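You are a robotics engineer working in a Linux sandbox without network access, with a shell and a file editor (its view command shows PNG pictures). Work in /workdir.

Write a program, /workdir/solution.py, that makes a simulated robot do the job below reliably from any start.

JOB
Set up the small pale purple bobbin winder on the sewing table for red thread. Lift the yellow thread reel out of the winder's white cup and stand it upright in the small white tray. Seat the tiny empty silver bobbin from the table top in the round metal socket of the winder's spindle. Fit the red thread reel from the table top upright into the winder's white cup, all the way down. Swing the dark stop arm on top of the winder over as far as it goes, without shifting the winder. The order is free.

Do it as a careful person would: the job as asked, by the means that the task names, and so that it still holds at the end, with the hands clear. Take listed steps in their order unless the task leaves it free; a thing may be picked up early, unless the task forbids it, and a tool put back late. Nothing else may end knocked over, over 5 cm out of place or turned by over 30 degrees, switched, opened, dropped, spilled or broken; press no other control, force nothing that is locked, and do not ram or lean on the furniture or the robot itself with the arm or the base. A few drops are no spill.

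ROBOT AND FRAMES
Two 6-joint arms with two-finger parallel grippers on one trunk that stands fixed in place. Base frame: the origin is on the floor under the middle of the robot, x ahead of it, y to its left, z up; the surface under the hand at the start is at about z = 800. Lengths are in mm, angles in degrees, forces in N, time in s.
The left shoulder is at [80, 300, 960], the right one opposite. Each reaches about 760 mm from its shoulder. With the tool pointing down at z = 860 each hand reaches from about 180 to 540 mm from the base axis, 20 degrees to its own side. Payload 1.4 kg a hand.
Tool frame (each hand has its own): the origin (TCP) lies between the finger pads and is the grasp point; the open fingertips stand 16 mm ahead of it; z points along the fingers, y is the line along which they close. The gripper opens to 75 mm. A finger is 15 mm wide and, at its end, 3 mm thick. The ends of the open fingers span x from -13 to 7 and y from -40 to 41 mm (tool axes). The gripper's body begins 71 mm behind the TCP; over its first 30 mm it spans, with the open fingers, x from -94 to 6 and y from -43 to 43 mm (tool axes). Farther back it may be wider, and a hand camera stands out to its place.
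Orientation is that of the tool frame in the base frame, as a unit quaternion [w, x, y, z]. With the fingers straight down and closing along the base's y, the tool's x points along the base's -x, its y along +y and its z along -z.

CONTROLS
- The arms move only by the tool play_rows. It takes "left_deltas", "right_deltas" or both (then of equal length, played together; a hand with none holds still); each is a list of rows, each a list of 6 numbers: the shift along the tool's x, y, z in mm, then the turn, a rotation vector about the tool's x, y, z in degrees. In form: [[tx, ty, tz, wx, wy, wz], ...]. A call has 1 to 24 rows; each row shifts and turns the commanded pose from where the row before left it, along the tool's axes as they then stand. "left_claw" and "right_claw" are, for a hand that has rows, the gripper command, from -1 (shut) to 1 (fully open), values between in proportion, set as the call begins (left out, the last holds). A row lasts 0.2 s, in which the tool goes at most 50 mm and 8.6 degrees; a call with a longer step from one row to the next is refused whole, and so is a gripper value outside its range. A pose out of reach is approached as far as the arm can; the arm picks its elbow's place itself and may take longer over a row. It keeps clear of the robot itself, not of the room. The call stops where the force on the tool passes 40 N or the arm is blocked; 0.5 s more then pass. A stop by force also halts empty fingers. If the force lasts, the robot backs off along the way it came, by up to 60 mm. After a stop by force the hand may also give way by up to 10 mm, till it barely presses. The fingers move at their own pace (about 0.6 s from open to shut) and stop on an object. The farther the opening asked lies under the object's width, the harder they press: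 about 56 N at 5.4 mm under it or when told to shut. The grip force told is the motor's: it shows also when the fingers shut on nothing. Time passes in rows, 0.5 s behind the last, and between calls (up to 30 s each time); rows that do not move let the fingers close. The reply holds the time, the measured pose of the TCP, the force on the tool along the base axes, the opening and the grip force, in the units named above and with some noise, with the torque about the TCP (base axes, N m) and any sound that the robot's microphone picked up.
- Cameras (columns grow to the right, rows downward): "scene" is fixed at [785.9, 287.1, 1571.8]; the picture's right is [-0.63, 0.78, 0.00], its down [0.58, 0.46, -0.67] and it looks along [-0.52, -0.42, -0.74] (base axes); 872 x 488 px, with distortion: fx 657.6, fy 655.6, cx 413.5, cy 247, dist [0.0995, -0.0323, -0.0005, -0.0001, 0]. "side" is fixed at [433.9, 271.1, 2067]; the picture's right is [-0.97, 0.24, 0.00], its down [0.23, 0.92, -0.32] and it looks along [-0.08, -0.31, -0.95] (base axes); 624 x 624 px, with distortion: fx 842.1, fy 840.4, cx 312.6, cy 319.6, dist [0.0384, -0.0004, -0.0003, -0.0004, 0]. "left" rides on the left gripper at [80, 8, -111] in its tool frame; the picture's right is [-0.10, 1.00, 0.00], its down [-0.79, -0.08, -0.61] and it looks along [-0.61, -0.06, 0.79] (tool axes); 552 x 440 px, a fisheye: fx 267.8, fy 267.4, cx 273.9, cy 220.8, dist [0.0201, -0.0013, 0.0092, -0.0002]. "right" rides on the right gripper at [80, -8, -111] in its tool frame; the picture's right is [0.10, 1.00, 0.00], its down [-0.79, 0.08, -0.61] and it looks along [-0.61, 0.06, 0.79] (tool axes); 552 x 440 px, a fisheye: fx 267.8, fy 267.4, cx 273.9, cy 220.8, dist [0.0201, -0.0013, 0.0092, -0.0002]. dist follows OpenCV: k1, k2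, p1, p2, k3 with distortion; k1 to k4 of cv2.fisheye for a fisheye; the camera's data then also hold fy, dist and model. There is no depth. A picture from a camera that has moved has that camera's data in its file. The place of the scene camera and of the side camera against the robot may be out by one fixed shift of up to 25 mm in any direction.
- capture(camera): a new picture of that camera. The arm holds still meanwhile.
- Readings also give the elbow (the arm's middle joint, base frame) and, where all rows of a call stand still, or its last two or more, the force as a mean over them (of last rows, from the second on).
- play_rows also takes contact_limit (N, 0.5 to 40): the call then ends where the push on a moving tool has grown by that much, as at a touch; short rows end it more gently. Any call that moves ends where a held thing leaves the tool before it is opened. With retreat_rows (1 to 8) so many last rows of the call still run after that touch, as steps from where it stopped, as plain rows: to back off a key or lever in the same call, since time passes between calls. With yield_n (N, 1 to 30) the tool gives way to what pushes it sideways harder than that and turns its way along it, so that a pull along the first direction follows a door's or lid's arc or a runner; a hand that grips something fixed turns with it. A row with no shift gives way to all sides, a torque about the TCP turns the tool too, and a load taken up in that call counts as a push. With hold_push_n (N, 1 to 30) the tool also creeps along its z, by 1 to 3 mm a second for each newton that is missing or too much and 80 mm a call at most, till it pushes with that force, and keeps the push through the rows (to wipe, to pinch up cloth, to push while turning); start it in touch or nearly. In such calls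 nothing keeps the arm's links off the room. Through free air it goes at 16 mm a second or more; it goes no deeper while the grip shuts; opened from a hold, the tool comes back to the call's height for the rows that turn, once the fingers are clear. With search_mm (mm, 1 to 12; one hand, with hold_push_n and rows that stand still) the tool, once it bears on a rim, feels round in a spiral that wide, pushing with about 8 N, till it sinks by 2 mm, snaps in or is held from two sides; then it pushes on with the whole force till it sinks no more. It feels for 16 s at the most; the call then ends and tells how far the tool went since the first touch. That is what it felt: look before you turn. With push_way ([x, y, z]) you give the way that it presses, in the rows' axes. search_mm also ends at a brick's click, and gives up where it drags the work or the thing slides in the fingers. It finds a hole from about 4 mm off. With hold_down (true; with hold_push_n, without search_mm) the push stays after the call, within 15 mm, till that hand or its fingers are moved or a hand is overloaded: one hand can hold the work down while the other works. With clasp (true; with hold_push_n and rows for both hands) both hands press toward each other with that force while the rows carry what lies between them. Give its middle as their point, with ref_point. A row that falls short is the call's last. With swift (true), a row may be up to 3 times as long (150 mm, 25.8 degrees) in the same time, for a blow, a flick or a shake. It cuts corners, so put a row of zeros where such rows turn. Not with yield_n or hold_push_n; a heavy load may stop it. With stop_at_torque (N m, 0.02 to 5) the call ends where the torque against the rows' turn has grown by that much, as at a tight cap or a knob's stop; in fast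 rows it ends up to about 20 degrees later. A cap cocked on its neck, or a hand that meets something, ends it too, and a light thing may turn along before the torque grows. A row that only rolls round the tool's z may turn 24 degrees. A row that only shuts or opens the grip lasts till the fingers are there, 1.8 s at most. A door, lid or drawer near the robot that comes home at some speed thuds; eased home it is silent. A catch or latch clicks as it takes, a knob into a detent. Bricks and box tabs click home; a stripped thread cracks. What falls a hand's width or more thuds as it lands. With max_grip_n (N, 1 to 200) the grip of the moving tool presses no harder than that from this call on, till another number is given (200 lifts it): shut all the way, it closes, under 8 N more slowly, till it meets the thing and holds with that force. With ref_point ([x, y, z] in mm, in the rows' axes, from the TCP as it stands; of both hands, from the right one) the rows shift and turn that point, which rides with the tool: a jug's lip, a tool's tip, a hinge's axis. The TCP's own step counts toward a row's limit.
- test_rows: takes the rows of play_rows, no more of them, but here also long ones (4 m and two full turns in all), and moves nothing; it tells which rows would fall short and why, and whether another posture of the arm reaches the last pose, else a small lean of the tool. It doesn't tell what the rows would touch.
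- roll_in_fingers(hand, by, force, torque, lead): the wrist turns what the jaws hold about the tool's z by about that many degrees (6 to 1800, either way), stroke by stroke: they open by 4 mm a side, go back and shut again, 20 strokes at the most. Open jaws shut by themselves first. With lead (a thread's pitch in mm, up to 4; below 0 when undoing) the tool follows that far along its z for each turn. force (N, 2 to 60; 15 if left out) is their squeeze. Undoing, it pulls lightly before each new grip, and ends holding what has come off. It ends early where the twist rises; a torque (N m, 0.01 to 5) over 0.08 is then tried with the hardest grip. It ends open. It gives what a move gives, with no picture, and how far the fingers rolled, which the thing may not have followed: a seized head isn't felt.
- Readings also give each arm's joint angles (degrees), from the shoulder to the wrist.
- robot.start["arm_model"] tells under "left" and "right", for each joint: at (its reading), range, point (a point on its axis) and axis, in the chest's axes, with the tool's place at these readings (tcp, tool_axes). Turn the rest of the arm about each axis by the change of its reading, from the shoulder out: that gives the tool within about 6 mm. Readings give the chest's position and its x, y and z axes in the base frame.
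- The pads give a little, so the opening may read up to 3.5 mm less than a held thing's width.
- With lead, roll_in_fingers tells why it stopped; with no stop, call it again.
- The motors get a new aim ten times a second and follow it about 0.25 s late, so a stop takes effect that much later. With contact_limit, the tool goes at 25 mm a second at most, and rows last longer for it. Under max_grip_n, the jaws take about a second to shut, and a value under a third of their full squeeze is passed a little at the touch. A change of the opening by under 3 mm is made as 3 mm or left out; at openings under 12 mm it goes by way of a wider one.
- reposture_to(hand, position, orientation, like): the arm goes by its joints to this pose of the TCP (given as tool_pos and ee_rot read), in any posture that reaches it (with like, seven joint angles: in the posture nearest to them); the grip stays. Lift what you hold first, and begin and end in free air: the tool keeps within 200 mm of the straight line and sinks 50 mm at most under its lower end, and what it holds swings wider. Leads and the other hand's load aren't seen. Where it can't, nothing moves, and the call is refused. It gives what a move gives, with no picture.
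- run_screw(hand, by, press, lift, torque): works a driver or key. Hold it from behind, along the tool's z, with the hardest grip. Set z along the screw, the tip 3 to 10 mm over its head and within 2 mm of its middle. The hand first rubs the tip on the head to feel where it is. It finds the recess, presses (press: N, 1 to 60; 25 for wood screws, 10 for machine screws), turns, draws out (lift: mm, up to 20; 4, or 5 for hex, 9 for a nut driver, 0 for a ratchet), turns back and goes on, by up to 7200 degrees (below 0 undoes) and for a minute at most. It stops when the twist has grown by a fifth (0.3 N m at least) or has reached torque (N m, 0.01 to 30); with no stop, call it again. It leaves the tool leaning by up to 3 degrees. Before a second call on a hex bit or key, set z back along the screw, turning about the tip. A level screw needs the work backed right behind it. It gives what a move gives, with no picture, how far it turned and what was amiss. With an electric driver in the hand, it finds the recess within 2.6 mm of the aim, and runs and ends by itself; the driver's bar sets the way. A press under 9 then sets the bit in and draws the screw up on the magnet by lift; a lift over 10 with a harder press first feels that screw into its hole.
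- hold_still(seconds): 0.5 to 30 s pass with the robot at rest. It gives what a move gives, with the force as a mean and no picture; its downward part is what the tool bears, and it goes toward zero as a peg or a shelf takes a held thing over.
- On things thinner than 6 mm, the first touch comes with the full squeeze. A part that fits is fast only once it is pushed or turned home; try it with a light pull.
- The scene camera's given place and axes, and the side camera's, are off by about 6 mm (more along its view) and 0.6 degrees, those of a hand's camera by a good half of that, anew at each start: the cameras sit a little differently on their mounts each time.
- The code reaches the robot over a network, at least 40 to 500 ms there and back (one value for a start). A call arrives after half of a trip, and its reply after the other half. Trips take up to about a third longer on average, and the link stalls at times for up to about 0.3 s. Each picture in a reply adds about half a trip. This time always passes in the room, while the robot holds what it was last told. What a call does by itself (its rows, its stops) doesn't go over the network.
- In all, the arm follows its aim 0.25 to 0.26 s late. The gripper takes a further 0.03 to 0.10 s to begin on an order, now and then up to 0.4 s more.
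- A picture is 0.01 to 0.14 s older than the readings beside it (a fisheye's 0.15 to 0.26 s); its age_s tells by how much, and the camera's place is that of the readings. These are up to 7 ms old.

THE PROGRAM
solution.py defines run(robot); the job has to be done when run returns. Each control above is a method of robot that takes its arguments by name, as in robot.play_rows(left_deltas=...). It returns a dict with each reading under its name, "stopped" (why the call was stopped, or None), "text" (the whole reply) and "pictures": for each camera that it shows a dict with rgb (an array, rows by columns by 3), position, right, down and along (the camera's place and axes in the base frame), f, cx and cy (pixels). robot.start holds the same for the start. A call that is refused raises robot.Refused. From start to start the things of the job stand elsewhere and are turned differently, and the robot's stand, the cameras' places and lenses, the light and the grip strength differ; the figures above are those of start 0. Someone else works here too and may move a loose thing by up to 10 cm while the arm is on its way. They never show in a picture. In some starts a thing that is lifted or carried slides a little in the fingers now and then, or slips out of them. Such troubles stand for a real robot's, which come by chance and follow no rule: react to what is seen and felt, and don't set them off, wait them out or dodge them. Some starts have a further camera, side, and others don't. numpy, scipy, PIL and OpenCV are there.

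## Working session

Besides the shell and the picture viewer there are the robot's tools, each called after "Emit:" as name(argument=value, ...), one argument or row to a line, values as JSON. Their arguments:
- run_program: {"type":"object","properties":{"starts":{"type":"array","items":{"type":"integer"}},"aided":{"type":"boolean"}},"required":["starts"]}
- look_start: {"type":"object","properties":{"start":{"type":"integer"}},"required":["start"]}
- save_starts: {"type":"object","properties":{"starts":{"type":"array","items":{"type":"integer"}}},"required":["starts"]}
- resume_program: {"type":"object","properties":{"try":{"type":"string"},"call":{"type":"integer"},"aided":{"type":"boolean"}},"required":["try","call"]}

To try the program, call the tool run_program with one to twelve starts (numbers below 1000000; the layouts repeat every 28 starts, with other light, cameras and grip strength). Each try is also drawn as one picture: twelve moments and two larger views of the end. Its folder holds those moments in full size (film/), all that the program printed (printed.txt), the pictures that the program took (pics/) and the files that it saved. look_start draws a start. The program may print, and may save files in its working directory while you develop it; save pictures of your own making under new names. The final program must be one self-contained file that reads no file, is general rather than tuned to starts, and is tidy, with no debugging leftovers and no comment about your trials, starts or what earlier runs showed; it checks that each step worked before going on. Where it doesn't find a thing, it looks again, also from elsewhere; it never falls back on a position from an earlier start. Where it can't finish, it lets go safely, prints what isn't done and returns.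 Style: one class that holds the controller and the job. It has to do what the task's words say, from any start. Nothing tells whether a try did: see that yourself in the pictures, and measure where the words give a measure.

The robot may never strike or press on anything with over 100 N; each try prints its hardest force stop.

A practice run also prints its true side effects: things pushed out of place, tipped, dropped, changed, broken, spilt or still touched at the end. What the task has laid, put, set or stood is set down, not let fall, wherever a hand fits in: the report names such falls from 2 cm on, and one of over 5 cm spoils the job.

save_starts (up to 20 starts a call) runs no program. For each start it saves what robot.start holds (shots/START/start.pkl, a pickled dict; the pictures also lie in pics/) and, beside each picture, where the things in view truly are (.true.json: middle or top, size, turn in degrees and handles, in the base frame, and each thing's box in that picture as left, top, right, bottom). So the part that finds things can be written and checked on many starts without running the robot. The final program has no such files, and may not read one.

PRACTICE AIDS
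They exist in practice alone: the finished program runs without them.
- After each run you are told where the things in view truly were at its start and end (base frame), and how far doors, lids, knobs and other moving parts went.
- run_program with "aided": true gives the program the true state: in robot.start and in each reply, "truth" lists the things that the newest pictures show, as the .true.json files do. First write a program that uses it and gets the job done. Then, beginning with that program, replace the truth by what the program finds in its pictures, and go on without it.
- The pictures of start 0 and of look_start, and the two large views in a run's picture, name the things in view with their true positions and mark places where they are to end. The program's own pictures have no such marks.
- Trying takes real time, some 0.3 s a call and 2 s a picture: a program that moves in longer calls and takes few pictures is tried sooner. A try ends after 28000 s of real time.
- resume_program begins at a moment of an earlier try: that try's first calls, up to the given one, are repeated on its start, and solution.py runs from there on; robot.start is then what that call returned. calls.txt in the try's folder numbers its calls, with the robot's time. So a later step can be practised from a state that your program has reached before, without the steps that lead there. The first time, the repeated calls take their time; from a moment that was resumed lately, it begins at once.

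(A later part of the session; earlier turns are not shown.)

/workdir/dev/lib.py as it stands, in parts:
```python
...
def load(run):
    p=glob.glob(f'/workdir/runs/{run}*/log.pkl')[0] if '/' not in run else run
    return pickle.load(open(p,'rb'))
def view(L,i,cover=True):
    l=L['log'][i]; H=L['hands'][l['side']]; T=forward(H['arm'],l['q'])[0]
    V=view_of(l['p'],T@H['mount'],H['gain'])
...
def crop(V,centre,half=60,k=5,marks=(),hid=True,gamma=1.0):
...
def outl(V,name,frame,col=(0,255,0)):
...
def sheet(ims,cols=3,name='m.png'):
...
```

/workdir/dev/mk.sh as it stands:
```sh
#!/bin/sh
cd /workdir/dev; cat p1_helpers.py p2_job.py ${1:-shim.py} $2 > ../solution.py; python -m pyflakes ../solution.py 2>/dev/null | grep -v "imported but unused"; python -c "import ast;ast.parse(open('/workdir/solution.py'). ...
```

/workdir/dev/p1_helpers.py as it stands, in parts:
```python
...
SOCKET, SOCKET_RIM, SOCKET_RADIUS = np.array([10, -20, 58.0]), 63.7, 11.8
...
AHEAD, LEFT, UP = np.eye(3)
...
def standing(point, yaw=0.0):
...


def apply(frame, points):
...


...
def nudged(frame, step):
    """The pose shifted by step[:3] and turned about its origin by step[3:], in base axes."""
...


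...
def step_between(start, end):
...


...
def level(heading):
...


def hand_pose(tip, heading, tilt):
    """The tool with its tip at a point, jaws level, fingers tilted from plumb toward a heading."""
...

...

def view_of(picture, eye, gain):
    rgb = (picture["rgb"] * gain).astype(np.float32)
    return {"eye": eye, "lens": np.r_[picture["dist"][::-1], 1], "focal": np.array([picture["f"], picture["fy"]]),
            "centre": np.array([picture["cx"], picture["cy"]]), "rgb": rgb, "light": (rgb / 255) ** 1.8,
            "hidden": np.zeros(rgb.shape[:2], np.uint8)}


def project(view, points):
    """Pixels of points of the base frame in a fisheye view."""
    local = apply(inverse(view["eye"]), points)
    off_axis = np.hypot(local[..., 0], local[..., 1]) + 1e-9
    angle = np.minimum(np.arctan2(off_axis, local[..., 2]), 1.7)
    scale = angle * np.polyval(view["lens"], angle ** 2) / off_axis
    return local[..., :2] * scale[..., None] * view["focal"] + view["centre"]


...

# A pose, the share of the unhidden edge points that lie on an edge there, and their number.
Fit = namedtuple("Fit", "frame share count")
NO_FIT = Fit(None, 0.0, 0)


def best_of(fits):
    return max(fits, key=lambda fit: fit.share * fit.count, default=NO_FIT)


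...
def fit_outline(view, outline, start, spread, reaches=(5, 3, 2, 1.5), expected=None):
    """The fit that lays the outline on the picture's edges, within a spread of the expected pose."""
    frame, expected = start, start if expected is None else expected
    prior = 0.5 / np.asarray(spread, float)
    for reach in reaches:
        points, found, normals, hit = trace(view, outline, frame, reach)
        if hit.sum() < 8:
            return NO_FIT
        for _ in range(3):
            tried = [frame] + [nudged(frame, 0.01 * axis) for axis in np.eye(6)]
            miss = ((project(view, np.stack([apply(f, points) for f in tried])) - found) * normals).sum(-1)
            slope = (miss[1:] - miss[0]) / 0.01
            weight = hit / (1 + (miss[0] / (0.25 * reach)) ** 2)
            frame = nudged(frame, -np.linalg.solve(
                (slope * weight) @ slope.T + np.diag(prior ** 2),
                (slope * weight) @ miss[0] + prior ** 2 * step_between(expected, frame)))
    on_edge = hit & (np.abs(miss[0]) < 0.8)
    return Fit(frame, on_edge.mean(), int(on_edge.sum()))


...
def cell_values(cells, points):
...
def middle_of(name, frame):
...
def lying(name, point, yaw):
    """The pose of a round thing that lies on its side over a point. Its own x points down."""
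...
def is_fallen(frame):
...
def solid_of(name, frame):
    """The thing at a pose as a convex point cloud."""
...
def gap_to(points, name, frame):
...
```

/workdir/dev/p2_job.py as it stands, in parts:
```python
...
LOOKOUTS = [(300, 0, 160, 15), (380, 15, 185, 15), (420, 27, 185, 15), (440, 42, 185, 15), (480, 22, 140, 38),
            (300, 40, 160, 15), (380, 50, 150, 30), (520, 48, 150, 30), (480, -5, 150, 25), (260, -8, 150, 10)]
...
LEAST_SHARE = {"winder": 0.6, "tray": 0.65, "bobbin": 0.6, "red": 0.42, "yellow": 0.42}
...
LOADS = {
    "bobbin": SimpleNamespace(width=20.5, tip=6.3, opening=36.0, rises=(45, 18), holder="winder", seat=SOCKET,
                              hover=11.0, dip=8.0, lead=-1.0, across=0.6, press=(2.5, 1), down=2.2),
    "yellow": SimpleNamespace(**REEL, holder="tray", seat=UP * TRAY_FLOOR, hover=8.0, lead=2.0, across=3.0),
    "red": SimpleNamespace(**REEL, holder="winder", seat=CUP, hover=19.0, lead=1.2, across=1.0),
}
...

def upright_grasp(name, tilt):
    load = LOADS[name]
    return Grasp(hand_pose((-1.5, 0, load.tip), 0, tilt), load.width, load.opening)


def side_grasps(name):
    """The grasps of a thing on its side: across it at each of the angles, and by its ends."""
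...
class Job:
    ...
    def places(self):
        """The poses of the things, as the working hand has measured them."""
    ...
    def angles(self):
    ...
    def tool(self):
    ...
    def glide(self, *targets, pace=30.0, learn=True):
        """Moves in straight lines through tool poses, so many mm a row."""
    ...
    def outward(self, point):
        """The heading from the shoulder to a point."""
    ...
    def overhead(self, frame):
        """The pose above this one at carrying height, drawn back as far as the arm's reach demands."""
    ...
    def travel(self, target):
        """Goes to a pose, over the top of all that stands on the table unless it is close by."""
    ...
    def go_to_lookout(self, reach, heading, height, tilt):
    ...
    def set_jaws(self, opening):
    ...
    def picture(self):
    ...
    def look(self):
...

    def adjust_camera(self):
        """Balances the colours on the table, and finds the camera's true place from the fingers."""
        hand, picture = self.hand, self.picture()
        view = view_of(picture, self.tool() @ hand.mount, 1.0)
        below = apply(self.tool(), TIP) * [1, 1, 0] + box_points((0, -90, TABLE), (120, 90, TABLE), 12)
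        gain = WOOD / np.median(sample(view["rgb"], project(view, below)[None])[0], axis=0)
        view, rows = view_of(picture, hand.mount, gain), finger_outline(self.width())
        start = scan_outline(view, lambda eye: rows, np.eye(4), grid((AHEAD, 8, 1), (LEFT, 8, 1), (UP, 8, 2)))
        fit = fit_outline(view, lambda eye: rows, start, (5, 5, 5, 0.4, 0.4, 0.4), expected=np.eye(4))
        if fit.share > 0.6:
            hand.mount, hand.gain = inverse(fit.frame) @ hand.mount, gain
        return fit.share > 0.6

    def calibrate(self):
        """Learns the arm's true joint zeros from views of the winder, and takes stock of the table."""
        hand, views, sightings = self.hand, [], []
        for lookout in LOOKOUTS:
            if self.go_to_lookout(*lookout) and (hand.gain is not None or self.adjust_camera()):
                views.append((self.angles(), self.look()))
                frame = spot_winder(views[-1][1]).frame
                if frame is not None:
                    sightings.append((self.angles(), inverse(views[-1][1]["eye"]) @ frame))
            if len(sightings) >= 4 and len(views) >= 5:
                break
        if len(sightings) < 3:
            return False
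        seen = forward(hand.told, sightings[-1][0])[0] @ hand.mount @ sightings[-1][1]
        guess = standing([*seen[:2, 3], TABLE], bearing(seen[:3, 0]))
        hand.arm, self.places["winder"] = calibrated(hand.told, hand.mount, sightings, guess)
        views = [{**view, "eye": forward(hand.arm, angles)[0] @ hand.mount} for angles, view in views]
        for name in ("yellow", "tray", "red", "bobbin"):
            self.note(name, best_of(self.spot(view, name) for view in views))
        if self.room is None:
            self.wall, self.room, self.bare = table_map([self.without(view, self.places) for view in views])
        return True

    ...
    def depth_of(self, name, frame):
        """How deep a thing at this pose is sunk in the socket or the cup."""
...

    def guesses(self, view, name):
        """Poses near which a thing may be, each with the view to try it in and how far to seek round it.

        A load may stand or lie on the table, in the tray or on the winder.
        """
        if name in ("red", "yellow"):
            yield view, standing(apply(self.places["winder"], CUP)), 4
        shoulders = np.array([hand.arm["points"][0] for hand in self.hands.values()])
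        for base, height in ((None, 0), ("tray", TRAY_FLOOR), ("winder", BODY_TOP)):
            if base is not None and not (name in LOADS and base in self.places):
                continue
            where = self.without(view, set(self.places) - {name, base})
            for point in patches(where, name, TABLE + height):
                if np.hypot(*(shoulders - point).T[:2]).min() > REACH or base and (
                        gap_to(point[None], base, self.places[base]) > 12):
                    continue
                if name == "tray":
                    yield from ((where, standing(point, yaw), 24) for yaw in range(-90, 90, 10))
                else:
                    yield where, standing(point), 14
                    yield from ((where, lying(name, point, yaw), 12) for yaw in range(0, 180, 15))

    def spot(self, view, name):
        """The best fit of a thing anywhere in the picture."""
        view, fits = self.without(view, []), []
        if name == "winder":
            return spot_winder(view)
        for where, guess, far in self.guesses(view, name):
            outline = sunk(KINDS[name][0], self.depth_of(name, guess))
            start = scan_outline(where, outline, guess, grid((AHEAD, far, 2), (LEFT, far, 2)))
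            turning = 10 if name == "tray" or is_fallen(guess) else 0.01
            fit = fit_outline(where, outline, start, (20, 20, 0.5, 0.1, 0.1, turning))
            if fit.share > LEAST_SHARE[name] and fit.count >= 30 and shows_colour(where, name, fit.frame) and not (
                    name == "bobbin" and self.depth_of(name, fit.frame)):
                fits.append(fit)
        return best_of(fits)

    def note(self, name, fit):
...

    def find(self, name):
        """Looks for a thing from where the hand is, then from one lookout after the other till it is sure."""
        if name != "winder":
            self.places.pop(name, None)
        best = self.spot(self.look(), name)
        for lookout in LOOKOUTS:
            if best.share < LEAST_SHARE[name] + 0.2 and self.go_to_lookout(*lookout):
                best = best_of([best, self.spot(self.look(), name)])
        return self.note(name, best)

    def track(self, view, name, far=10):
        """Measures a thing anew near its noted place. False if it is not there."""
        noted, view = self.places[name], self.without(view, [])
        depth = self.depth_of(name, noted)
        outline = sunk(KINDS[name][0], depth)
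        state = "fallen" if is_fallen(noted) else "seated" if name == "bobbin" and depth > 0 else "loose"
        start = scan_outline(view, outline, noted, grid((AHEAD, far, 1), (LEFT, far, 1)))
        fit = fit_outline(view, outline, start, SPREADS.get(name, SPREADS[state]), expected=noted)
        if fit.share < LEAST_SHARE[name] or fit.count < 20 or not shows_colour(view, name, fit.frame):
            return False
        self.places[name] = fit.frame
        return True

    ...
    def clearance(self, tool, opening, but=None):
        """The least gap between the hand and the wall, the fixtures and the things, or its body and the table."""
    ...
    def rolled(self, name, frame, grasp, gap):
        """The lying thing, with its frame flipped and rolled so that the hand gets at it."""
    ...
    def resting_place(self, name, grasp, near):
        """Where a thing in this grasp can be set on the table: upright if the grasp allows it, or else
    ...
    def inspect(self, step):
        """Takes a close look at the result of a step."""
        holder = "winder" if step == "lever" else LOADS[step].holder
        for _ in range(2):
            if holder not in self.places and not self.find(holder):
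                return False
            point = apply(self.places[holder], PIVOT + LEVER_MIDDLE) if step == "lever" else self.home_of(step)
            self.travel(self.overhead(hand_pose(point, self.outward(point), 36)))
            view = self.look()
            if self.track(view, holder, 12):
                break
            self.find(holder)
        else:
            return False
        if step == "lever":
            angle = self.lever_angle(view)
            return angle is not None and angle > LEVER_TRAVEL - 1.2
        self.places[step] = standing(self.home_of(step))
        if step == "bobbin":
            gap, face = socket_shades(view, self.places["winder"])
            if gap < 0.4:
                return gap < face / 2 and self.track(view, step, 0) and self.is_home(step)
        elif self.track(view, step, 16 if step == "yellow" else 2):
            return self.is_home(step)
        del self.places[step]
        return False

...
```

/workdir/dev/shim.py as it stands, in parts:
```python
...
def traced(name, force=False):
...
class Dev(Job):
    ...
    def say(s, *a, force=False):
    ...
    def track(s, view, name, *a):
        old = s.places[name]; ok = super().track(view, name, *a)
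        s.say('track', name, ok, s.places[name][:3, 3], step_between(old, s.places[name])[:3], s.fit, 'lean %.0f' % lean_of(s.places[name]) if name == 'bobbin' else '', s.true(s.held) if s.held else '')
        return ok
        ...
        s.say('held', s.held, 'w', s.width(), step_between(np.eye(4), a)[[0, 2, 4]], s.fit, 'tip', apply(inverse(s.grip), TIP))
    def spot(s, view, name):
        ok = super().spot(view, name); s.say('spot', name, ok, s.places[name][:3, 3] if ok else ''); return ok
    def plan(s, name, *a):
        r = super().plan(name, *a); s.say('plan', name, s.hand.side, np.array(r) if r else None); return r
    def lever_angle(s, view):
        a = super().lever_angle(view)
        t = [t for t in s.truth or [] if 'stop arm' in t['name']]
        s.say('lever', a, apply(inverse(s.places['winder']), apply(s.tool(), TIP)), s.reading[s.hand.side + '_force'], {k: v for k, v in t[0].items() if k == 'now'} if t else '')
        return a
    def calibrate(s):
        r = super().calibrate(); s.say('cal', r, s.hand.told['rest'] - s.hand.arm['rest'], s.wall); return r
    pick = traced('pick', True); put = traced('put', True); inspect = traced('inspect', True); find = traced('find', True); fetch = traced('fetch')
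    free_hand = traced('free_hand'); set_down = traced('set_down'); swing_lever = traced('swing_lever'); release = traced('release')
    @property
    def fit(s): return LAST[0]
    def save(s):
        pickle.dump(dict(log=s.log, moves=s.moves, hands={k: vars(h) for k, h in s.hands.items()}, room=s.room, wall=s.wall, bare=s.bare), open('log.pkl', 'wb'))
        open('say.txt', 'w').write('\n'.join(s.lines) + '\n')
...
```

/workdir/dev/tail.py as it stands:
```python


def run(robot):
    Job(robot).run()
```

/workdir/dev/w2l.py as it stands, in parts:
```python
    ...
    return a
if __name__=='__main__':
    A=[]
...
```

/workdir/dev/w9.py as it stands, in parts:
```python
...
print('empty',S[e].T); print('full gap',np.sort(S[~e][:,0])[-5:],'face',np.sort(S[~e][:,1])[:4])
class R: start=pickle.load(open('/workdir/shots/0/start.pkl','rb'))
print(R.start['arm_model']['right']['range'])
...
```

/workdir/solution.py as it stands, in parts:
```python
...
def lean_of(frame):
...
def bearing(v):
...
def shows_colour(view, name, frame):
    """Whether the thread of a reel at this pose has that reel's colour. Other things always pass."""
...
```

```bash
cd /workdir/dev
python - <<'E'
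import re
p=open('p2_job.py').read()
p=p.replace("            if gap < 0.4:\n","            if gap < 0.52:\n")
p=p.replace('''            if fit.share > LEAST_SHARE[name] and fit.count >= 30 and shows_colour(where, name, fit.frame) and not (
                    name == "bobbin" and self.depth_of(name, fit.frame)):
                fits.append(fit)''','''            if fit.share > least_share(name, guess) and fit.count >= 30 and shows_colour(where, name, fit.frame) and not (
                    name == "bobbin" and self.depth_of(name, fit.frame)):
                fits.append(fit)''')
p=p.replace('''def upright_grasp(name, tilt):''','''def least_share(name, frame):
    """How much of a thing's outline has to be found. A reel's thread may stand out little against the table."""
    return max(LEAST_SHARE[name], 0.58 * is_fallen(frame))


def upright_grasp(name, tilt):''')
open('p2_job.py','w').write(p)
s=open('shim.py').read()
s=s.replace("ok = super().spot(view, name); s.say('spot', name, ok, s.places[name][:3, 3] if ok else ''); return ok",
 "f = super().spot(view, name); s.say('spot', name, *([f.frame[:3, 3], 'lean %.0f' % lean_of(f.frame), float(f.share), f.count] if f.count else ['none'])); return f")
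s=s.replace("s.say('plan', name, s.hand.side, np.array(r) if r else None); return r","s.say('plan', name, s.hand.side, (round(bearing(r[0][:3, 0])), round(180 - lean_of(r[1].tool))) if r else None); return r")
s=s.replace("set_down = traced('set_down');","move_out = traced('move_out'); tamp = traced('tamp');")
s=s.replace("    def lever_angle(s, view):","""    def resting_place(s, name, grasp, near):
        r = super().resting_place(name, grasp, near)
        s.say('resting', name, 'angle %.0f' % (180 - lean_of(grasp.tool)), *([middle_of(name, r), 'lean %.0f' % lean_of(r)] if r is not None else [None])); return r
    def lever_angle(s, view):""")
s=s.replace("'lean %.0f' % lean_of(s.places[name]) if name == 'bobbin' else ''","'lean %.0f' % lean_of(s.places[name]) if name in LOADS else ''")
open('shim.py','w').write(s)
E
cat > chk.py <<'E'
# undefined / unused names
import ast,sys,builtins,re
src=open(sys.argv[1]).read(); t=ast.parse(src)
top=set()
for n in t.body:
    if isinstance(n,(ast.FunctionDef,ast.ClassDef)): top.add(n.name)
    elif isinstance(n,ast.Assign):
        for x in n.targets:
            top|={y.id for y in ast.walk(x) if isinstance(y,ast.Name)}
    elif isinstance(n,(ast.Import,ast.ImportFrom)): top|={(a.asname or a.name) for a in n.names}
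loads={n.id for n in ast.walk(t) if isinstance(n,ast.Name) and isinstance(n.ctx,ast.Load)}
print('unused top',top-loads)
def bound(f):
    b={a.arg for n in ast.walk(f) if isinstance(n,ast.arguments) for a in n.args+n.kwonlyargs+[x for x in (n.vararg,n.kwarg) if x]}
    b|={n.id for n in ast.walk(f) if isinstance(n,ast.Name) and isinstance(n.ctx,ast.Store)}
    b|={n.name for n in ast.walk(f) if isinstance(n,(ast.FunctionDef,ast.ExceptHandler)) and n.name}
    return b
fs=[n for n in t.body if isinstance(n,ast.FunctionDef)]+[m for n in t.body if isinstance(n,ast.ClassDef) for m in n.body if isinstance(m,ast.FunctionDef)]
for f in fs:
    b=bound(f); l={n.id for n in ast.walk(f) if isinstance(n,ast.Name) and isinstance(n.ctx,ast.Load)}
    u=l-b-top-set(dir(builtins))
    if u: print('undefined',f.name,u)
    un=b-l-{f.name,'_','self'}
    if un: print('unused local',f.name,un)
meth={m.name for n in t.body if isinstance(n,ast.ClassDef) for m in n.body if isinstance(m,ast.FunctionDef)}
att={n.attr for n in ast.walk(t) if isinstance(n,ast.Attribute) and isinstance(n.ctx,ast.Load)}
print('unused methods',meth-att)
selfs={n.attr for n in ast.walk(t) if isinstance(n,ast.Attribute) and isinstance(n.value,ast.Name) and n.value.id=='self'}
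stores={n.attr for n in ast.walk(t) if isinstance(n,ast.Attribute) and isinstance(n.ctx,ast.Store)}
print('unknown self attrs',selfs-meth-stores)
print('long',[i+1 for i,l in enumerate(src.split('\n')) if len(l)>120])
E
./mk.sh tail.py; python chk.py ../solution.py; ./mk.sh
cat > w3.py <<'E'
from lib import *
import time
from multiprocessing import Pool
class R: start=pickle.load(open('/workdir/shots/0/start.pkl','rb'))
def one(run):
    L=load(run)
    j=Job(R); j.hand=j.hands['right']; j.hand.arm=L['hands']['right']['arm']; j.hand.mount=L['hands']['right']['mount']
    first=next(l for l in L['log'] if 'winder' in l['places'] and l['side']=='right')
    n=[id(l) for l in L['log']].index(id(first))
    views=[view(L,i)[0] for i in range(n) if L['log'][i]['side']=='right' and L['log'][i]['gain'] is not None]
    j.places['winder']=first['places']['winder']; out=[]; t=time.time()
    for name in ('yellow','tray','red','bobbin'):
        fits=[j.spot(V,name) for V in views]; ref=first['places'].get(name); o=''
        b=best_of(fits); j.note(name,b)
        for f in fits+[b]:
            o+='.' if not f.count else name[0] if ref is not None and np.linalg.norm((f.frame-ref)[:3,3])<8 and not is_fallen(f.frame) else f'![{middle_of(name,f.frame).round()} {lean_of(f.frame):.0f} {f.share:.2f} {f.count}]'
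        out.append(o)
    return run+' '+' '.join(out)+f' {time.time()-t:.0f}s'
if __name__=='__main__':
    cv2.setNumThreads(1)
    runs=[d.split('/')[-1]+'/' for a in sys.argv[1:] for d in sorted(glob.glob(f'/workdir/runs/{a}*'))]
    with Pool(4) as p:
        for r in p.imap(one,['/workdir/runs/'+r+'log.pkl' for r in runs]): print(r[14:].replace('/log.pkl',''))
E
nproc; OMP_NUM_THREADS=1 python w3.py 015 016 017
```

```text
unused top {'run'}
unused local adjust_camera {'eye'}
unused methods {'__init__'}
unknown self attrs set()
long [754, 887]
2
015_start19 ![[540. -52. 883.] 0 0.90 43].yyyy ttt..t rr...r ![[390.  48. 806.] 0 0.83 52]bbbbb 9s
015_start2 ..yyyy .ttt.t ![[ 405. -287.  828.] 0 0.68 50]![[ 406. -284.  828.] 0 0.65 43]...![[ 405. -287.  828.] 0 0.68 50] b....b 7s
015_start27 ..yyyy tttt.t rrrrrr ![[536.  40. 810.] 90 0.81 34]bbbbb 10s
015_start3 ![[586. -42. 883.] 0 0.89 42].yyyy t.tt.t ![[ 347. -315.  828.] 0 0.65 48]....![[ 347. -315.  828.] 0 0.65 48] ![[501. 136. 806.] 0 0.75 50]![[504. 141. 806.] 0 0.85 52]bb![[507. 139. 810.] 90 0.73 49]b 9s
015_start4 .yyyyy .ttt.t rr...r ![[346.  42. 806.] 0 0.82 50]..b.b 10s
015_start8 .yyyyy .ttt.t rrrrrr ![[432.  69. 806.] 0 0.94 59]![[432.  68. 810.] 90 0.81 46]bbb![[432.  69. 806.] 0 0.94 59] 11s
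016_start10 ..yyyy t.tt.t rr...r ![[420. 117. 806.] 0 0.85 55]bb![[422. 368. 810.] 90 0.87 45]bb 11s
016_start11 ..yyyy t.tt.t r....r ![[461.  66. 806.] 0 0.86 54]bbbbb 11s
016_start12 ![[548. -45. 882.] 0 0.81 39].yyyy .tt..t rrrrrr ![[357.  16. 806.] 0 0.82 50].bb.b 11s
016_start13 ![[536. -42. 883.] 0 0.88 42].yyyy .tt..t rrr..r ![[364.  82. 806.] 0 0.77 40]b.b.b 10s
016_start14 ![[546. -49. 883.] 0 0.85 41].yyyy ttt..t r....r ![[347.  15. 806.] 0 0.75 46].bb.b 9s
016_start15 y.yyyy t.tt.t r....r bbbbbb 10s
016_start16 ![[620. -27. 883.] 0 0.63 33].yyyy tttt.t rrr..r ![[518. 143. 806.] 0 0.85 57]bbbb![[518. 143. 806.] 0 0.85 57] 11s
016_start17 ![[543. -37. 883.] 0 0.77 37].yyyy .tt..t rrr..r ![[408.  90. 806.] 0 0.90 57]![[408.  90. 810.] 90 0.75 41]![[409.  96. 810.] 90 0.69 46]b![[412.  94. 810.] 90 0.75 41]![[408.  90. 806.] 0 0.90 57] 11s
016_start18 ![[588. -41. 883.] 0 0.81 39].yyyy tttt.t rrr..r ![[427. 151. 810.] 90 0.78 52]![[431. 166. 806.] 0 0.79 48]b![[432. 169. 810.] 90 0.71 42]bb 11s
016_start6 ..yyyy ..tt.t rr...r ![[420. 121. 806.] 0 0.89 58]![[425. 117. 810.] 90 0.61 36]bbb![[420. 121. 806.] 0 0.89 58] 10s
016_start7 ![[531. -45. 883.] 0 0.98 45].yy![[669.  77. 814.] 90 0.71 35]![[531. -45. 883.] 0 0.98 45] tttt.t rrr.rr ![[439. 124. 806.] 0 0.74 48]bb![[439. 130. 810.] 90 0.85 50]bb 13s
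016_start9 ![[523. -41. 883.] 0 0.85 41].yy![[667.  97. 814.] 90 0.70 37]y tttt.t rrrrrr ![[318.  25. 810.] 90 0.74 42].bb.b 11s
017_start1000 ..yyyy ..tt.t rrr.rr ![[410.   4. 806.] 0 0.92 56]bbbbb 11s
017_start20 ..yyyy t.tt.t rrrrrr ![[408.  10. 806.] 0 0.90 55]bbbbb 11s
017_start2001 y.yyyy .ttt.t rrr..r ![[364.  84. 806.] 0 0.79 50]bbb.b 11s
017_start21 .yyyyy .ttt.t rr...r ![[454.  12. 806.] 0 0.82 50]bbbbb 11s
017_start22 ![[595. -36. 883.] 0 0.83 40].yyyy t.tt.t rrr.rr ![[542.  87. 806.] 0 0.88 59]bbbb![[542.  87. 806.] 0 0.88 59] 11s
017_start23 ..yyyy .ttt.t r....r bbbbbb 10s
017_start24 .yyyyy .ttt.t rrr..r ![[398.  -8. 806.] 0 0.97 59]bbbb![[398.  -8. 806.] 0 0.97 59] 12s
017_start25 ..yyyy t.tt.t rrr..r ![[497. 115. 806.] 0 0.84 56]bbbbb 11s
017_start26 ..yyyy tttt.t rr...r ![[452.  65. 806.] 0 0.71 45]bbbbb 11s
017_start29 ..yyyy tttt.t rrr.rr ...b.b 10s
017_start3002 ..yyyy ..tt.t rrr..r ![[419. 123. 806.] 0 0.88 57]![[423. 129. 810.] 90 0.73 49]bbb![[419. 123. 806.] 0 0.88 57] 5s
017_start55 ..yyyy t.tt.t rrrr.r .bbb![[543.  42. 810.] 90 0.73 30]b 6s
```

```bash
cd /workdir/dev; python - <<'E'
p=open('p1_helpers.py').read()
p=p.replace('''# A pose, the share of the unhidden edge points that lie on an edge there, and their number.
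Fit = namedtuple("Fit", "frame share count")
NO_FIT = Fit(None, 0.0, 0)


def best_of(fits):
    return max(fits, key=lambda fit: fit.share * fit.count, default=NO_FIT)
''','''# A pose, the share of the unhidden edge points that lie on an edge there, their number, and how far off it is.
Fit = namedtuple("Fit", "frame share count distance")
NO_FIT = Fit(None, 0.0, 0, np.inf)


def best_of(fits):
    return max(fits, key=lambda fit: fit.share * fit.count / fit.distance, default=NO_FIT)
''')
p=p.replace("return Fit(frame, on_edge.mean(), int(on_edge.sum()))",'return Fit(frame, on_edge.mean(), int(on_edge.sum()), np.linalg.norm((frame - view["eye"])[:3, 3]))')
open('p1_helpers.py','w').write(p)
p=open('p2_job.py').read()
p=p.replace('''            self.note(name, best_of(self.spot(view, name) for view in views))''','''            self.note(name, best_of(self.spot(view, name, fallen=False) for view in views))''')
p=p.replace('''    def guesses(self, view, name):
        """Poses near which a thing may be, each with the view to try it in and how far to seek round it.

        A load may stand or lie on the table, in the tray or on the winder.
        """''','''    def guesses(self, view, name, fallen):
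        """Poses near which a thing may be, each with the view to try it in and how far to seek round it.

        A load may be on the table, in the tray or on the winder.
        """''')
p=p.replace('''                    yield from ((where, lying(name, point, yaw), 12) for yaw in range(0, 180, 15))

    def spot(self, view, name):
        """The best fit of a thing anywhere in the picture."""''','''                    yield from ((where, lying(name, point, yaw), 12) for yaw in range(0, 180, 15) if fallen)

    def spot(self, view, name, fallen=True):
        """The best fit of a thing anywhere in the picture, standing or, if that is allowed, fallen."""''')
p=p.replace("in self.guesses(view, name):","in self.guesses(view, name, fallen):")
old=p[p.index("    def find(self, name):"):p.index("    def track(self, view, name, far=10):")]
p=p.replace(old,'''    def find(self, name):
        """Looks for a thing from where the hand is, then from each lookout, and makes sure from close by."""
        if name != "winder":
            self.places.pop(name, None)
        for lookout in (None, *LOOKOUTS):
            fit = self.spot(self.look(), name) if lookout is None or self.go_to_lookout(*lookout) else NO_FIT
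            if fit.count and self.note(name, self.spot(self.look_at(middle_of(name, fit.frame)), name)):
                return True
        return False

''')
p=p.replace('''    def adjust_camera(self):''','''    def look_at(self, point):
        """Looks at a point from just over it, or from as far short of it as is needed to stay clear."""
        heading = self.outward(point)
        poses = (self.overhead(hand_pose(point - back * level(heading), heading, 36)) for back in range(0, 300, 30))
        self.travel(next((frame for frame in poses if self.clearance(frame, 75) > 10), self.tool()))
        return self.look()

    def adjust_camera(self):''')
p=p.replace('''            self.travel(self.overhead(hand_pose(point, self.outward(point), 36)))
            view = self.look()
''','''            view = self.look_at(point)
''')
open('p2_job.py','w').write(p)
s=open('shim.py').read()
s=s.replace("def spot(s, view, name):\n        f = super().spot(view, name);","def spot(s, view, name, fallen=True):\n        f = super().spot(view, name, fallen);").replace("float(f.share), f.count]","float(f.share), f.count, round(f.distance)]")
open('shim.py','w').write(s)
s=open('w3.py').read().replace("j.spot(V,name)","j.spot(V,name,False)")
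open('w3.py','w').write(s)
E
cat > w10.py <<'E'
# lying vs standing score for the upright loads, as a function of distance
from lib import *
from multiprocessing import Pool
class R: start=pickle.load(open('/workdir/shots/0/start.pkl','rb'))
def one(run):
    L=load(run); j=Job(R); j.hand=j.hands['right']; j.hand.arm=L['hands']['right']['arm']; j.hand.mount=L['hands']['right']['mount']
    first=next(l for l in L['log'] if 'winder' in l['places'] and l['side']=='right'); out=[]
    n=[id(l) for l in L['log']].index(id(first))
    for i in list(range(1,n+1)):
        if L['log'][i]['gain'] is None or L['log'][i]['side']!='right': continue
        V,T,l=view(L,i)
        for name in ('bobbin','red'):
            if name not in first['places']: continue
            j.places.clear(); j.places.update(first['places']); ref=j.places.pop(name)
            a=j.spot(V,name,False); b=j.spot(V,name,True)
            d=np.linalg.norm((ref-V['eye'])[:3,3])
            out.append((name,d,a.share,a.count,b.count and is_fallen(b.frame),b.share,b.count,b.count and np.linalg.norm(middle_of(name,b.frame)-middle_of(name,ref))))
    return out
if __name__=='__main__':
    cv2.setNumThreads(1)
    runs=[d+'/log.pkl' for a in sys.argv[1:] for d in sorted(glob.glob(f'/workdir/runs/{a}*'))]
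    with Pool(2) as p: rows=sum(p.map(one,runs),[])
    for name in ('bobbin','red'):
        r=[x for x in rows if x[0]==name]
        for lo,hi in ((0,220),(220,270),(270,320),(320,370),(370,450),(450,900)):
            q=[x for x in r if lo<=x[1]<hi]; print(name,lo,hi,len(q),'upright found',sum(x[3]>0 for x in q),'false lying',[(round(x[2],2),round(x[5],2),round(x[7])) for x in q if x[4]])
E
OMP_NUM_THREADS=1 python w10.py 016 017
```

```text
bobbin 0 220 24 upright found 24 false lying [(np.float64(0.75), np.float64(1.0), 148)]
bobbin 220 270 2 upright found 2 false lying []
bobbin 270 320 9 upright found 6 false lying []
bobbin 320 370 28 upright found 24 false lying [(np.float64(0.7), np.float64(0.75), 7), (0.0, np.float64(0.73), 8)]
bobbin 370 450 49 upright found 44 false lying [(np.float64(0.68), np.float64(0.75), 11), (np.float64(0.7), np.float64(0.69), 7), (np.float64(0.72), np.float64(0.71), 8), (np.float64(0.82), np.float64(0.8), 6), (np.float64(0.82), np.float64(0.85), 6)]
bobbin 450 900 32 upright found 28 false lying [(np.float64(0.75), np.float64(0.78), 23), (0.0, np.float64(0.61), 22), (np.float64(0.62), np.float64(0.74), 21), (np.float64(0.75), np.float64(0.73), 11)]
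red 0 220 8 upright found 0 false lying []
red 220 270 8 upright found 2 false lying []
red 270 320 41 upright found 19 false lying []
red 320 370 39 upright found 22 false lying []
red 370 450 45 upright found 28 false lying []
red 450 900 3 upright found 0 false lying []
```

```bash
cd /workdir/dev; cat > w11.py <<'E'
from lib import *
class R: start=pickle.load(open('/workdir/shots/0/start.pkl','rb'))
ims=[]
for d in sorted(glob.glob('/workdir/runs/01[67]*')):
    L=load(d+'/log.pkl'); j=Job(R); j.hand=j.hands['right']; j.hand.arm=L['hands']['right']['arm']; j.hand.mount=L['hands']['right']['mount']
    first=next(l for l in L['log'] if 'winder' in l['places'] and l['side']=='right')
    n=[id(l) for l in L['log']].index(id(first))
    V,T,l=view(L,n)
    j.places.update(first['places']); ref=j.places.pop('bobbin',None)
    if ref is None: continue
    b=j.spot(V,'bobbin')
    if b.count and is_fallen(b.frame):
        print(d,middle_of('bobbin',b.frame),b[1:],ref[:3,3])
        ims+= [crop(V,(276,220),280,1,[outl(V,'bobbin',b.frame)]),crop(V,middle_of('bobbin',b.frame),40,7,[outl(V,'bobbin',b.frame)])]
L=load('016_start7/'.join(['/workdir/runs/','log.pkl'])); V,T,l=view(L,4)
ims+=[crop(V,(276,220),280,1,[(project(V,np.array([669,77,814.])),(0,255,0))]),crop(V,(669,77,814),40,7)]
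sheet(ims,2)
E
python w11.py
```

```text
/workdir/runs/016_start13 [414.22 -46.   810.3 ] (np.float64(1.0), 36, np.float64(158.1017975405413)) [365.63  93.41 800.11]
```

View /workdir/dev/m.png

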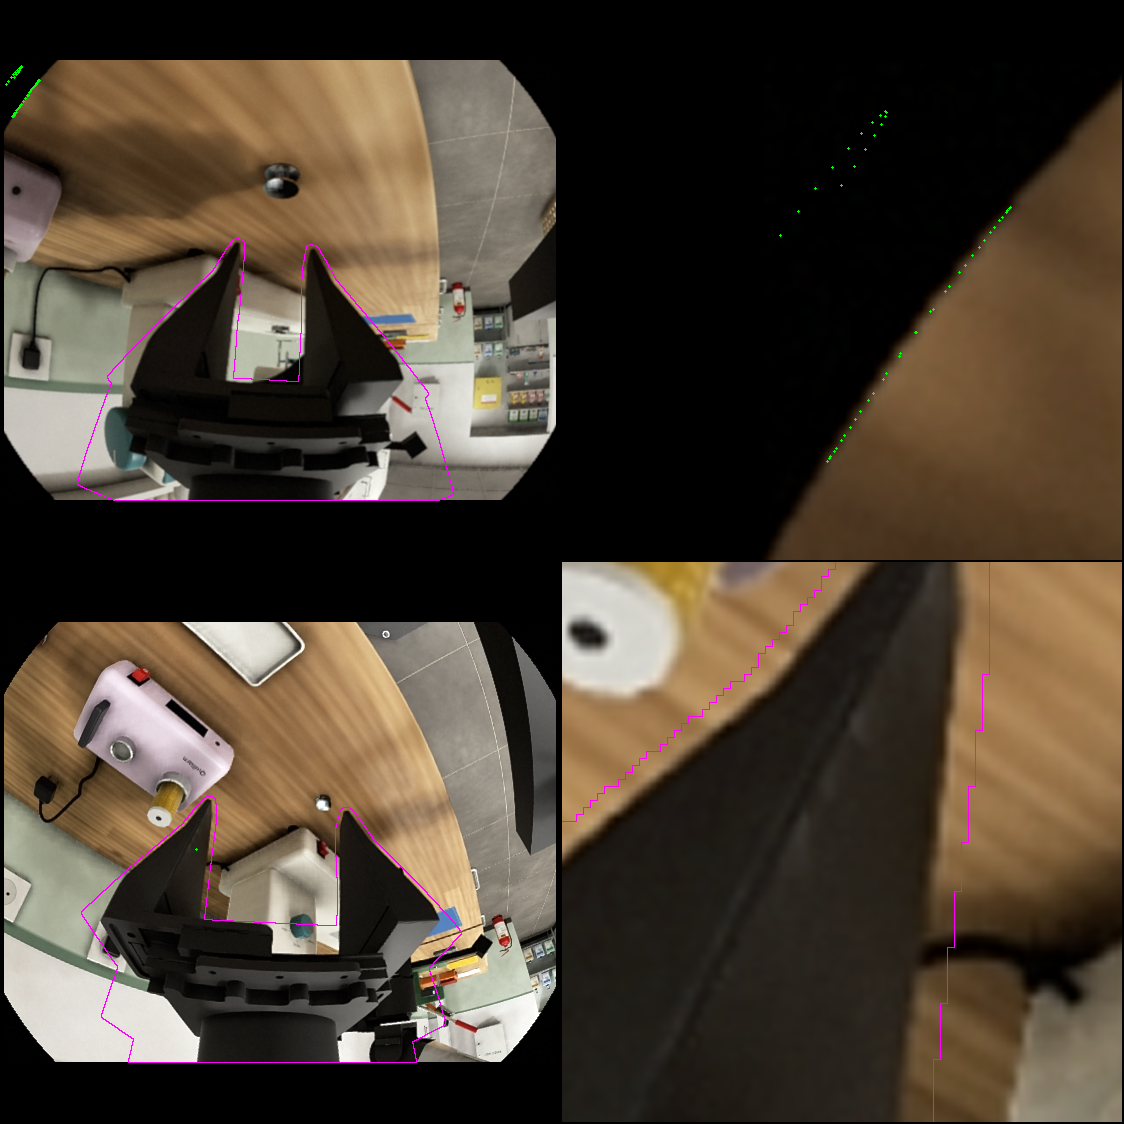

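```bash
cd /workdir/dev; cat > w12.py <<'E'
from lib import *
out=[]
for d in sorted(glob.glob('/workdir/runs/01[5678]*')):
    L=load(d+'/log.pkl'); ims=np.max([l['p']['rgb'].max(-1) for l in L['log'] if l['side']=='right'],axis=0); p=[l for l in L['log'] if l['side']=='right'][0]['p']
    y,x=np.nonzero(ims<25); r=np.hypot(x-p['cx'],y-p['cy']); r=r[r>280]
    out.append((r.min().round() if len(r) else None, round(p['f']), round(r.min()/p['f'],3) if len(r) else None, ims.shape))
for o in out: print(*o,end=' | ')
E
python w12.py
```

```text
313.0 268 1.168 (440, 552) | 314.0 268 1.171 (440, 552) | 313.0 268 1.168 (440, 552) | 313.0 268 1.168 (440, 552) | 313.0 268 1.168 (440, 552) | 314.0 268 1.171 (440, 552) | 313.0 268 1.168 (440, 552) | 313.0 268 1.168 (440, 552) | 313.0 268 1.17 (440, 552) | 313.0 268 1.17 (440, 552) | 313.0 268 1.169 (440, 552) | 313.0 268 1.168 (440, 552) | 312.0 268 1.165 (440, 552) | 313.0 268 1.17 (440, 552) | 313.0 268 1.168 (440, 552) | 313.0 268 1.17 (440, 552) | 313.0 268 1.168 (440, 552) | 313.0 268 1.168 (440, 552) | 313.0 268 1.168 (440, 552) | 313.0 268 1.168 (440, 552) | 313.0 268 1.169 (440, 552) | 313.0 268 1.168 (440, 552) | 313.0 268 1.168 (440, 552) | 313.0 268 1.169 (440, 552) | 313.0 268 1.168 (440, 552) | 313.0 268 1.167 (440, 552) | 314.0 268 1.172 (440, 552) | 313.0 268 1.168 (440, 552) | 313.0 268 1.17 (440, 552) | 313.0 268 1.168 (440, 552) | 313.0 268 1.168 (440, 552) | 313.0 268 1.168 (440, 552) | 
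```

```bash
cd /workdir/dev; python - <<'E'
p=open('p1_helpers.py').read()
old=p[p.index("def view_of("):p.index("def project(")]
p=p.replace(old,'''def view_of(picture, eye, gain):
    """A picture made ready for measuring. Its corners, outside the lens's circle, count as hidden."""
    rgb = (picture["rgb"] * gain).astype(np.float32)
    rows, columns = np.indices(rgb.shape[:2])
    corners = np.hypot(columns - picture["cx"], rows - picture["cy"]) > 1.14 * picture["f"]
    return {"eye": eye, "lens": np.r_[picture["dist"][::-1], 1], "focal": np.array([picture["f"], picture["fy"]]),
            "centre": np.array([picture["cx"], picture["cy"]]), "rgb": rgb, "light": (rgb / 255) ** 1.8,
            "hidden": corners.astype(np.uint8)}


''')
open('p1_helpers.py','w').write(p)
E
cat > cov2.py <<'E'
from lib import *
import time
class R: start=pickle.load(open('/workdir/shots/0/start.pkl','rb'))
L=load(sys.argv[1]); name=sys.argv[2]
j=Job(R); j.room,j.wall,j.bare=L['room'],L['wall'],L['bare']
first=next(l for l in L['log'] if 'winder' in l['places'] and l['side']=='right')
P={k:v for k,v in first['places'].items() if k!=name}
if name=='red': P['yellow']=standing(apply(P['tray'],UP*4)); P['bobbin']=standing(apply(P['winder'],SOCKET))
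for h in j.hands.values(): h.places=dict(P)
j.hands['right'].arm=L['hands']['right']['arm']; j.hand=j.hands['right']
print({k:v[:3,3].round() for k,v in P.items()}, j.wall)
G=side_grasps(name); t0=time.time()
for g in G:
    r=j.resting_place(name,g,np.array([500,-250,800.])); print(round(180-lean_of(g.tool)),None if r is None else (middle_of(name,r),round(lean_of(r)),round(bearing(r[:3,2]))),round(time.time()-t0,1))
ys=np.arange(100,-421,-65)
print('    '+''.join(f'{y:8d}' for y in ys))
for x in range(680,299,-60):
    row=''
    for y in ys:
        p=np.array([x,y,800.]); c=''
        for yaw in range(0,180,30):
            f=lying(name,p,yaw); pts=solid_of(name,f)
            if min(gap_to(pts,k,F) for k,F in P.items())<0.5 or cell_values(j.room,pts).min()<2: c+='#'; continue
            k=next((i for gap in (6,1) for i,g in enumerate(G) if j.rolled(name,f,g,gap) is not None),None)
            c+='.' if k is None else str(k)
        row+='  '+c
    print(f'{x:4d}'+row,round(time.time()-t0))
E
OMP_NUM_THREADS=1 python cov2.py 018_start29 red
```

```text
{'winder': array([581., -86., 800.]), 'yellow': array([ 421., -106.,  803.]), 'tray': array([ 421., -106.,  799.]), 'bobbin': array([ 591., -106.,  858.])} -430.0
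55 (array([ 504.84, -259.56,  827.57]), 10, 5) 0.0
128 (array([ 380. , -300. ,  814.3]), 90, -90) 0.2
110 (array([ 380. , -300. ,  814.3]), 90, 60) 0.3
90 (array([ 380. , -300. ,  814.3]), 90, 60) 0.4
72 (array([ 380. , -300. ,  814.3]), 90, 60) 0.5
90 (array([ 380. , -300. ,  814.3]), 90, 60) 0.6
         100      35     -30     -95    -160    -225    -290    -355    -420
 680  ......  ......  ......  ......  ......  11155.  111541  115511  ...... 20
 620  ......  ..#.#.  ######  ######  ######  111021  111221  123001  2..0.1 25
 560  111..0  ..#2#0  ######  ######  ######  111021  111211  123001  5..011 28
 500  111120  112210  ###5##  ###5##  ###55#  111001  111101  120001  540011 30
 440  111120  111200  ######  ######  ######  110001  111001  120001  540011 32
 380  111100  111100  ##5###  ######  ######  110000  110001  120001  500011 34
 320  011100  011100  111100  111000  111000  110000  100001  100001  500011 36
```

```bash
cd /workdir/dev; cat > f_drop.py <<'E'


DROP = ['red']
_travel = Dev.travel; _put = Dev.put; ARMED = []
def put(s, name):
    if name in DROP: DROP.remove(name); ARMED.append(name)
    return _put(s, name)
def travel(s, target):
    if not ARMED: return _travel(s, target)
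    name = ARMED.pop()
    rng = np.random.default_rng(int(abs(s.robot.start['left_tool_pos'][0]) * 10 + abs(s.robot.start['right_tool_pos'][1]) * 1000) + len(name))
    a, b = s.overhead(s.tool()), s.overhead(target); share = rng.uniform(-0.25, 1.0)
    mid = nudged(a, max(share, 0) * step_between(a, b)) if share > 0 else nudged(a, -share * 3 * step_between(a, s.tool()))
    s.glide(*([a] if share > 0 else []), mid)
    s.say('DROP', name, float(share), s.tool()[:3, 3], force=True)
    s.set_jaws(s.grasp.width + 4); s.set_jaws(0); s.hand.aim = s.angles()
    return False
Dev.put = put; Dev.travel = travel
E
./mk.sh shim.py f_drop.py
```

```text
(no output)
```

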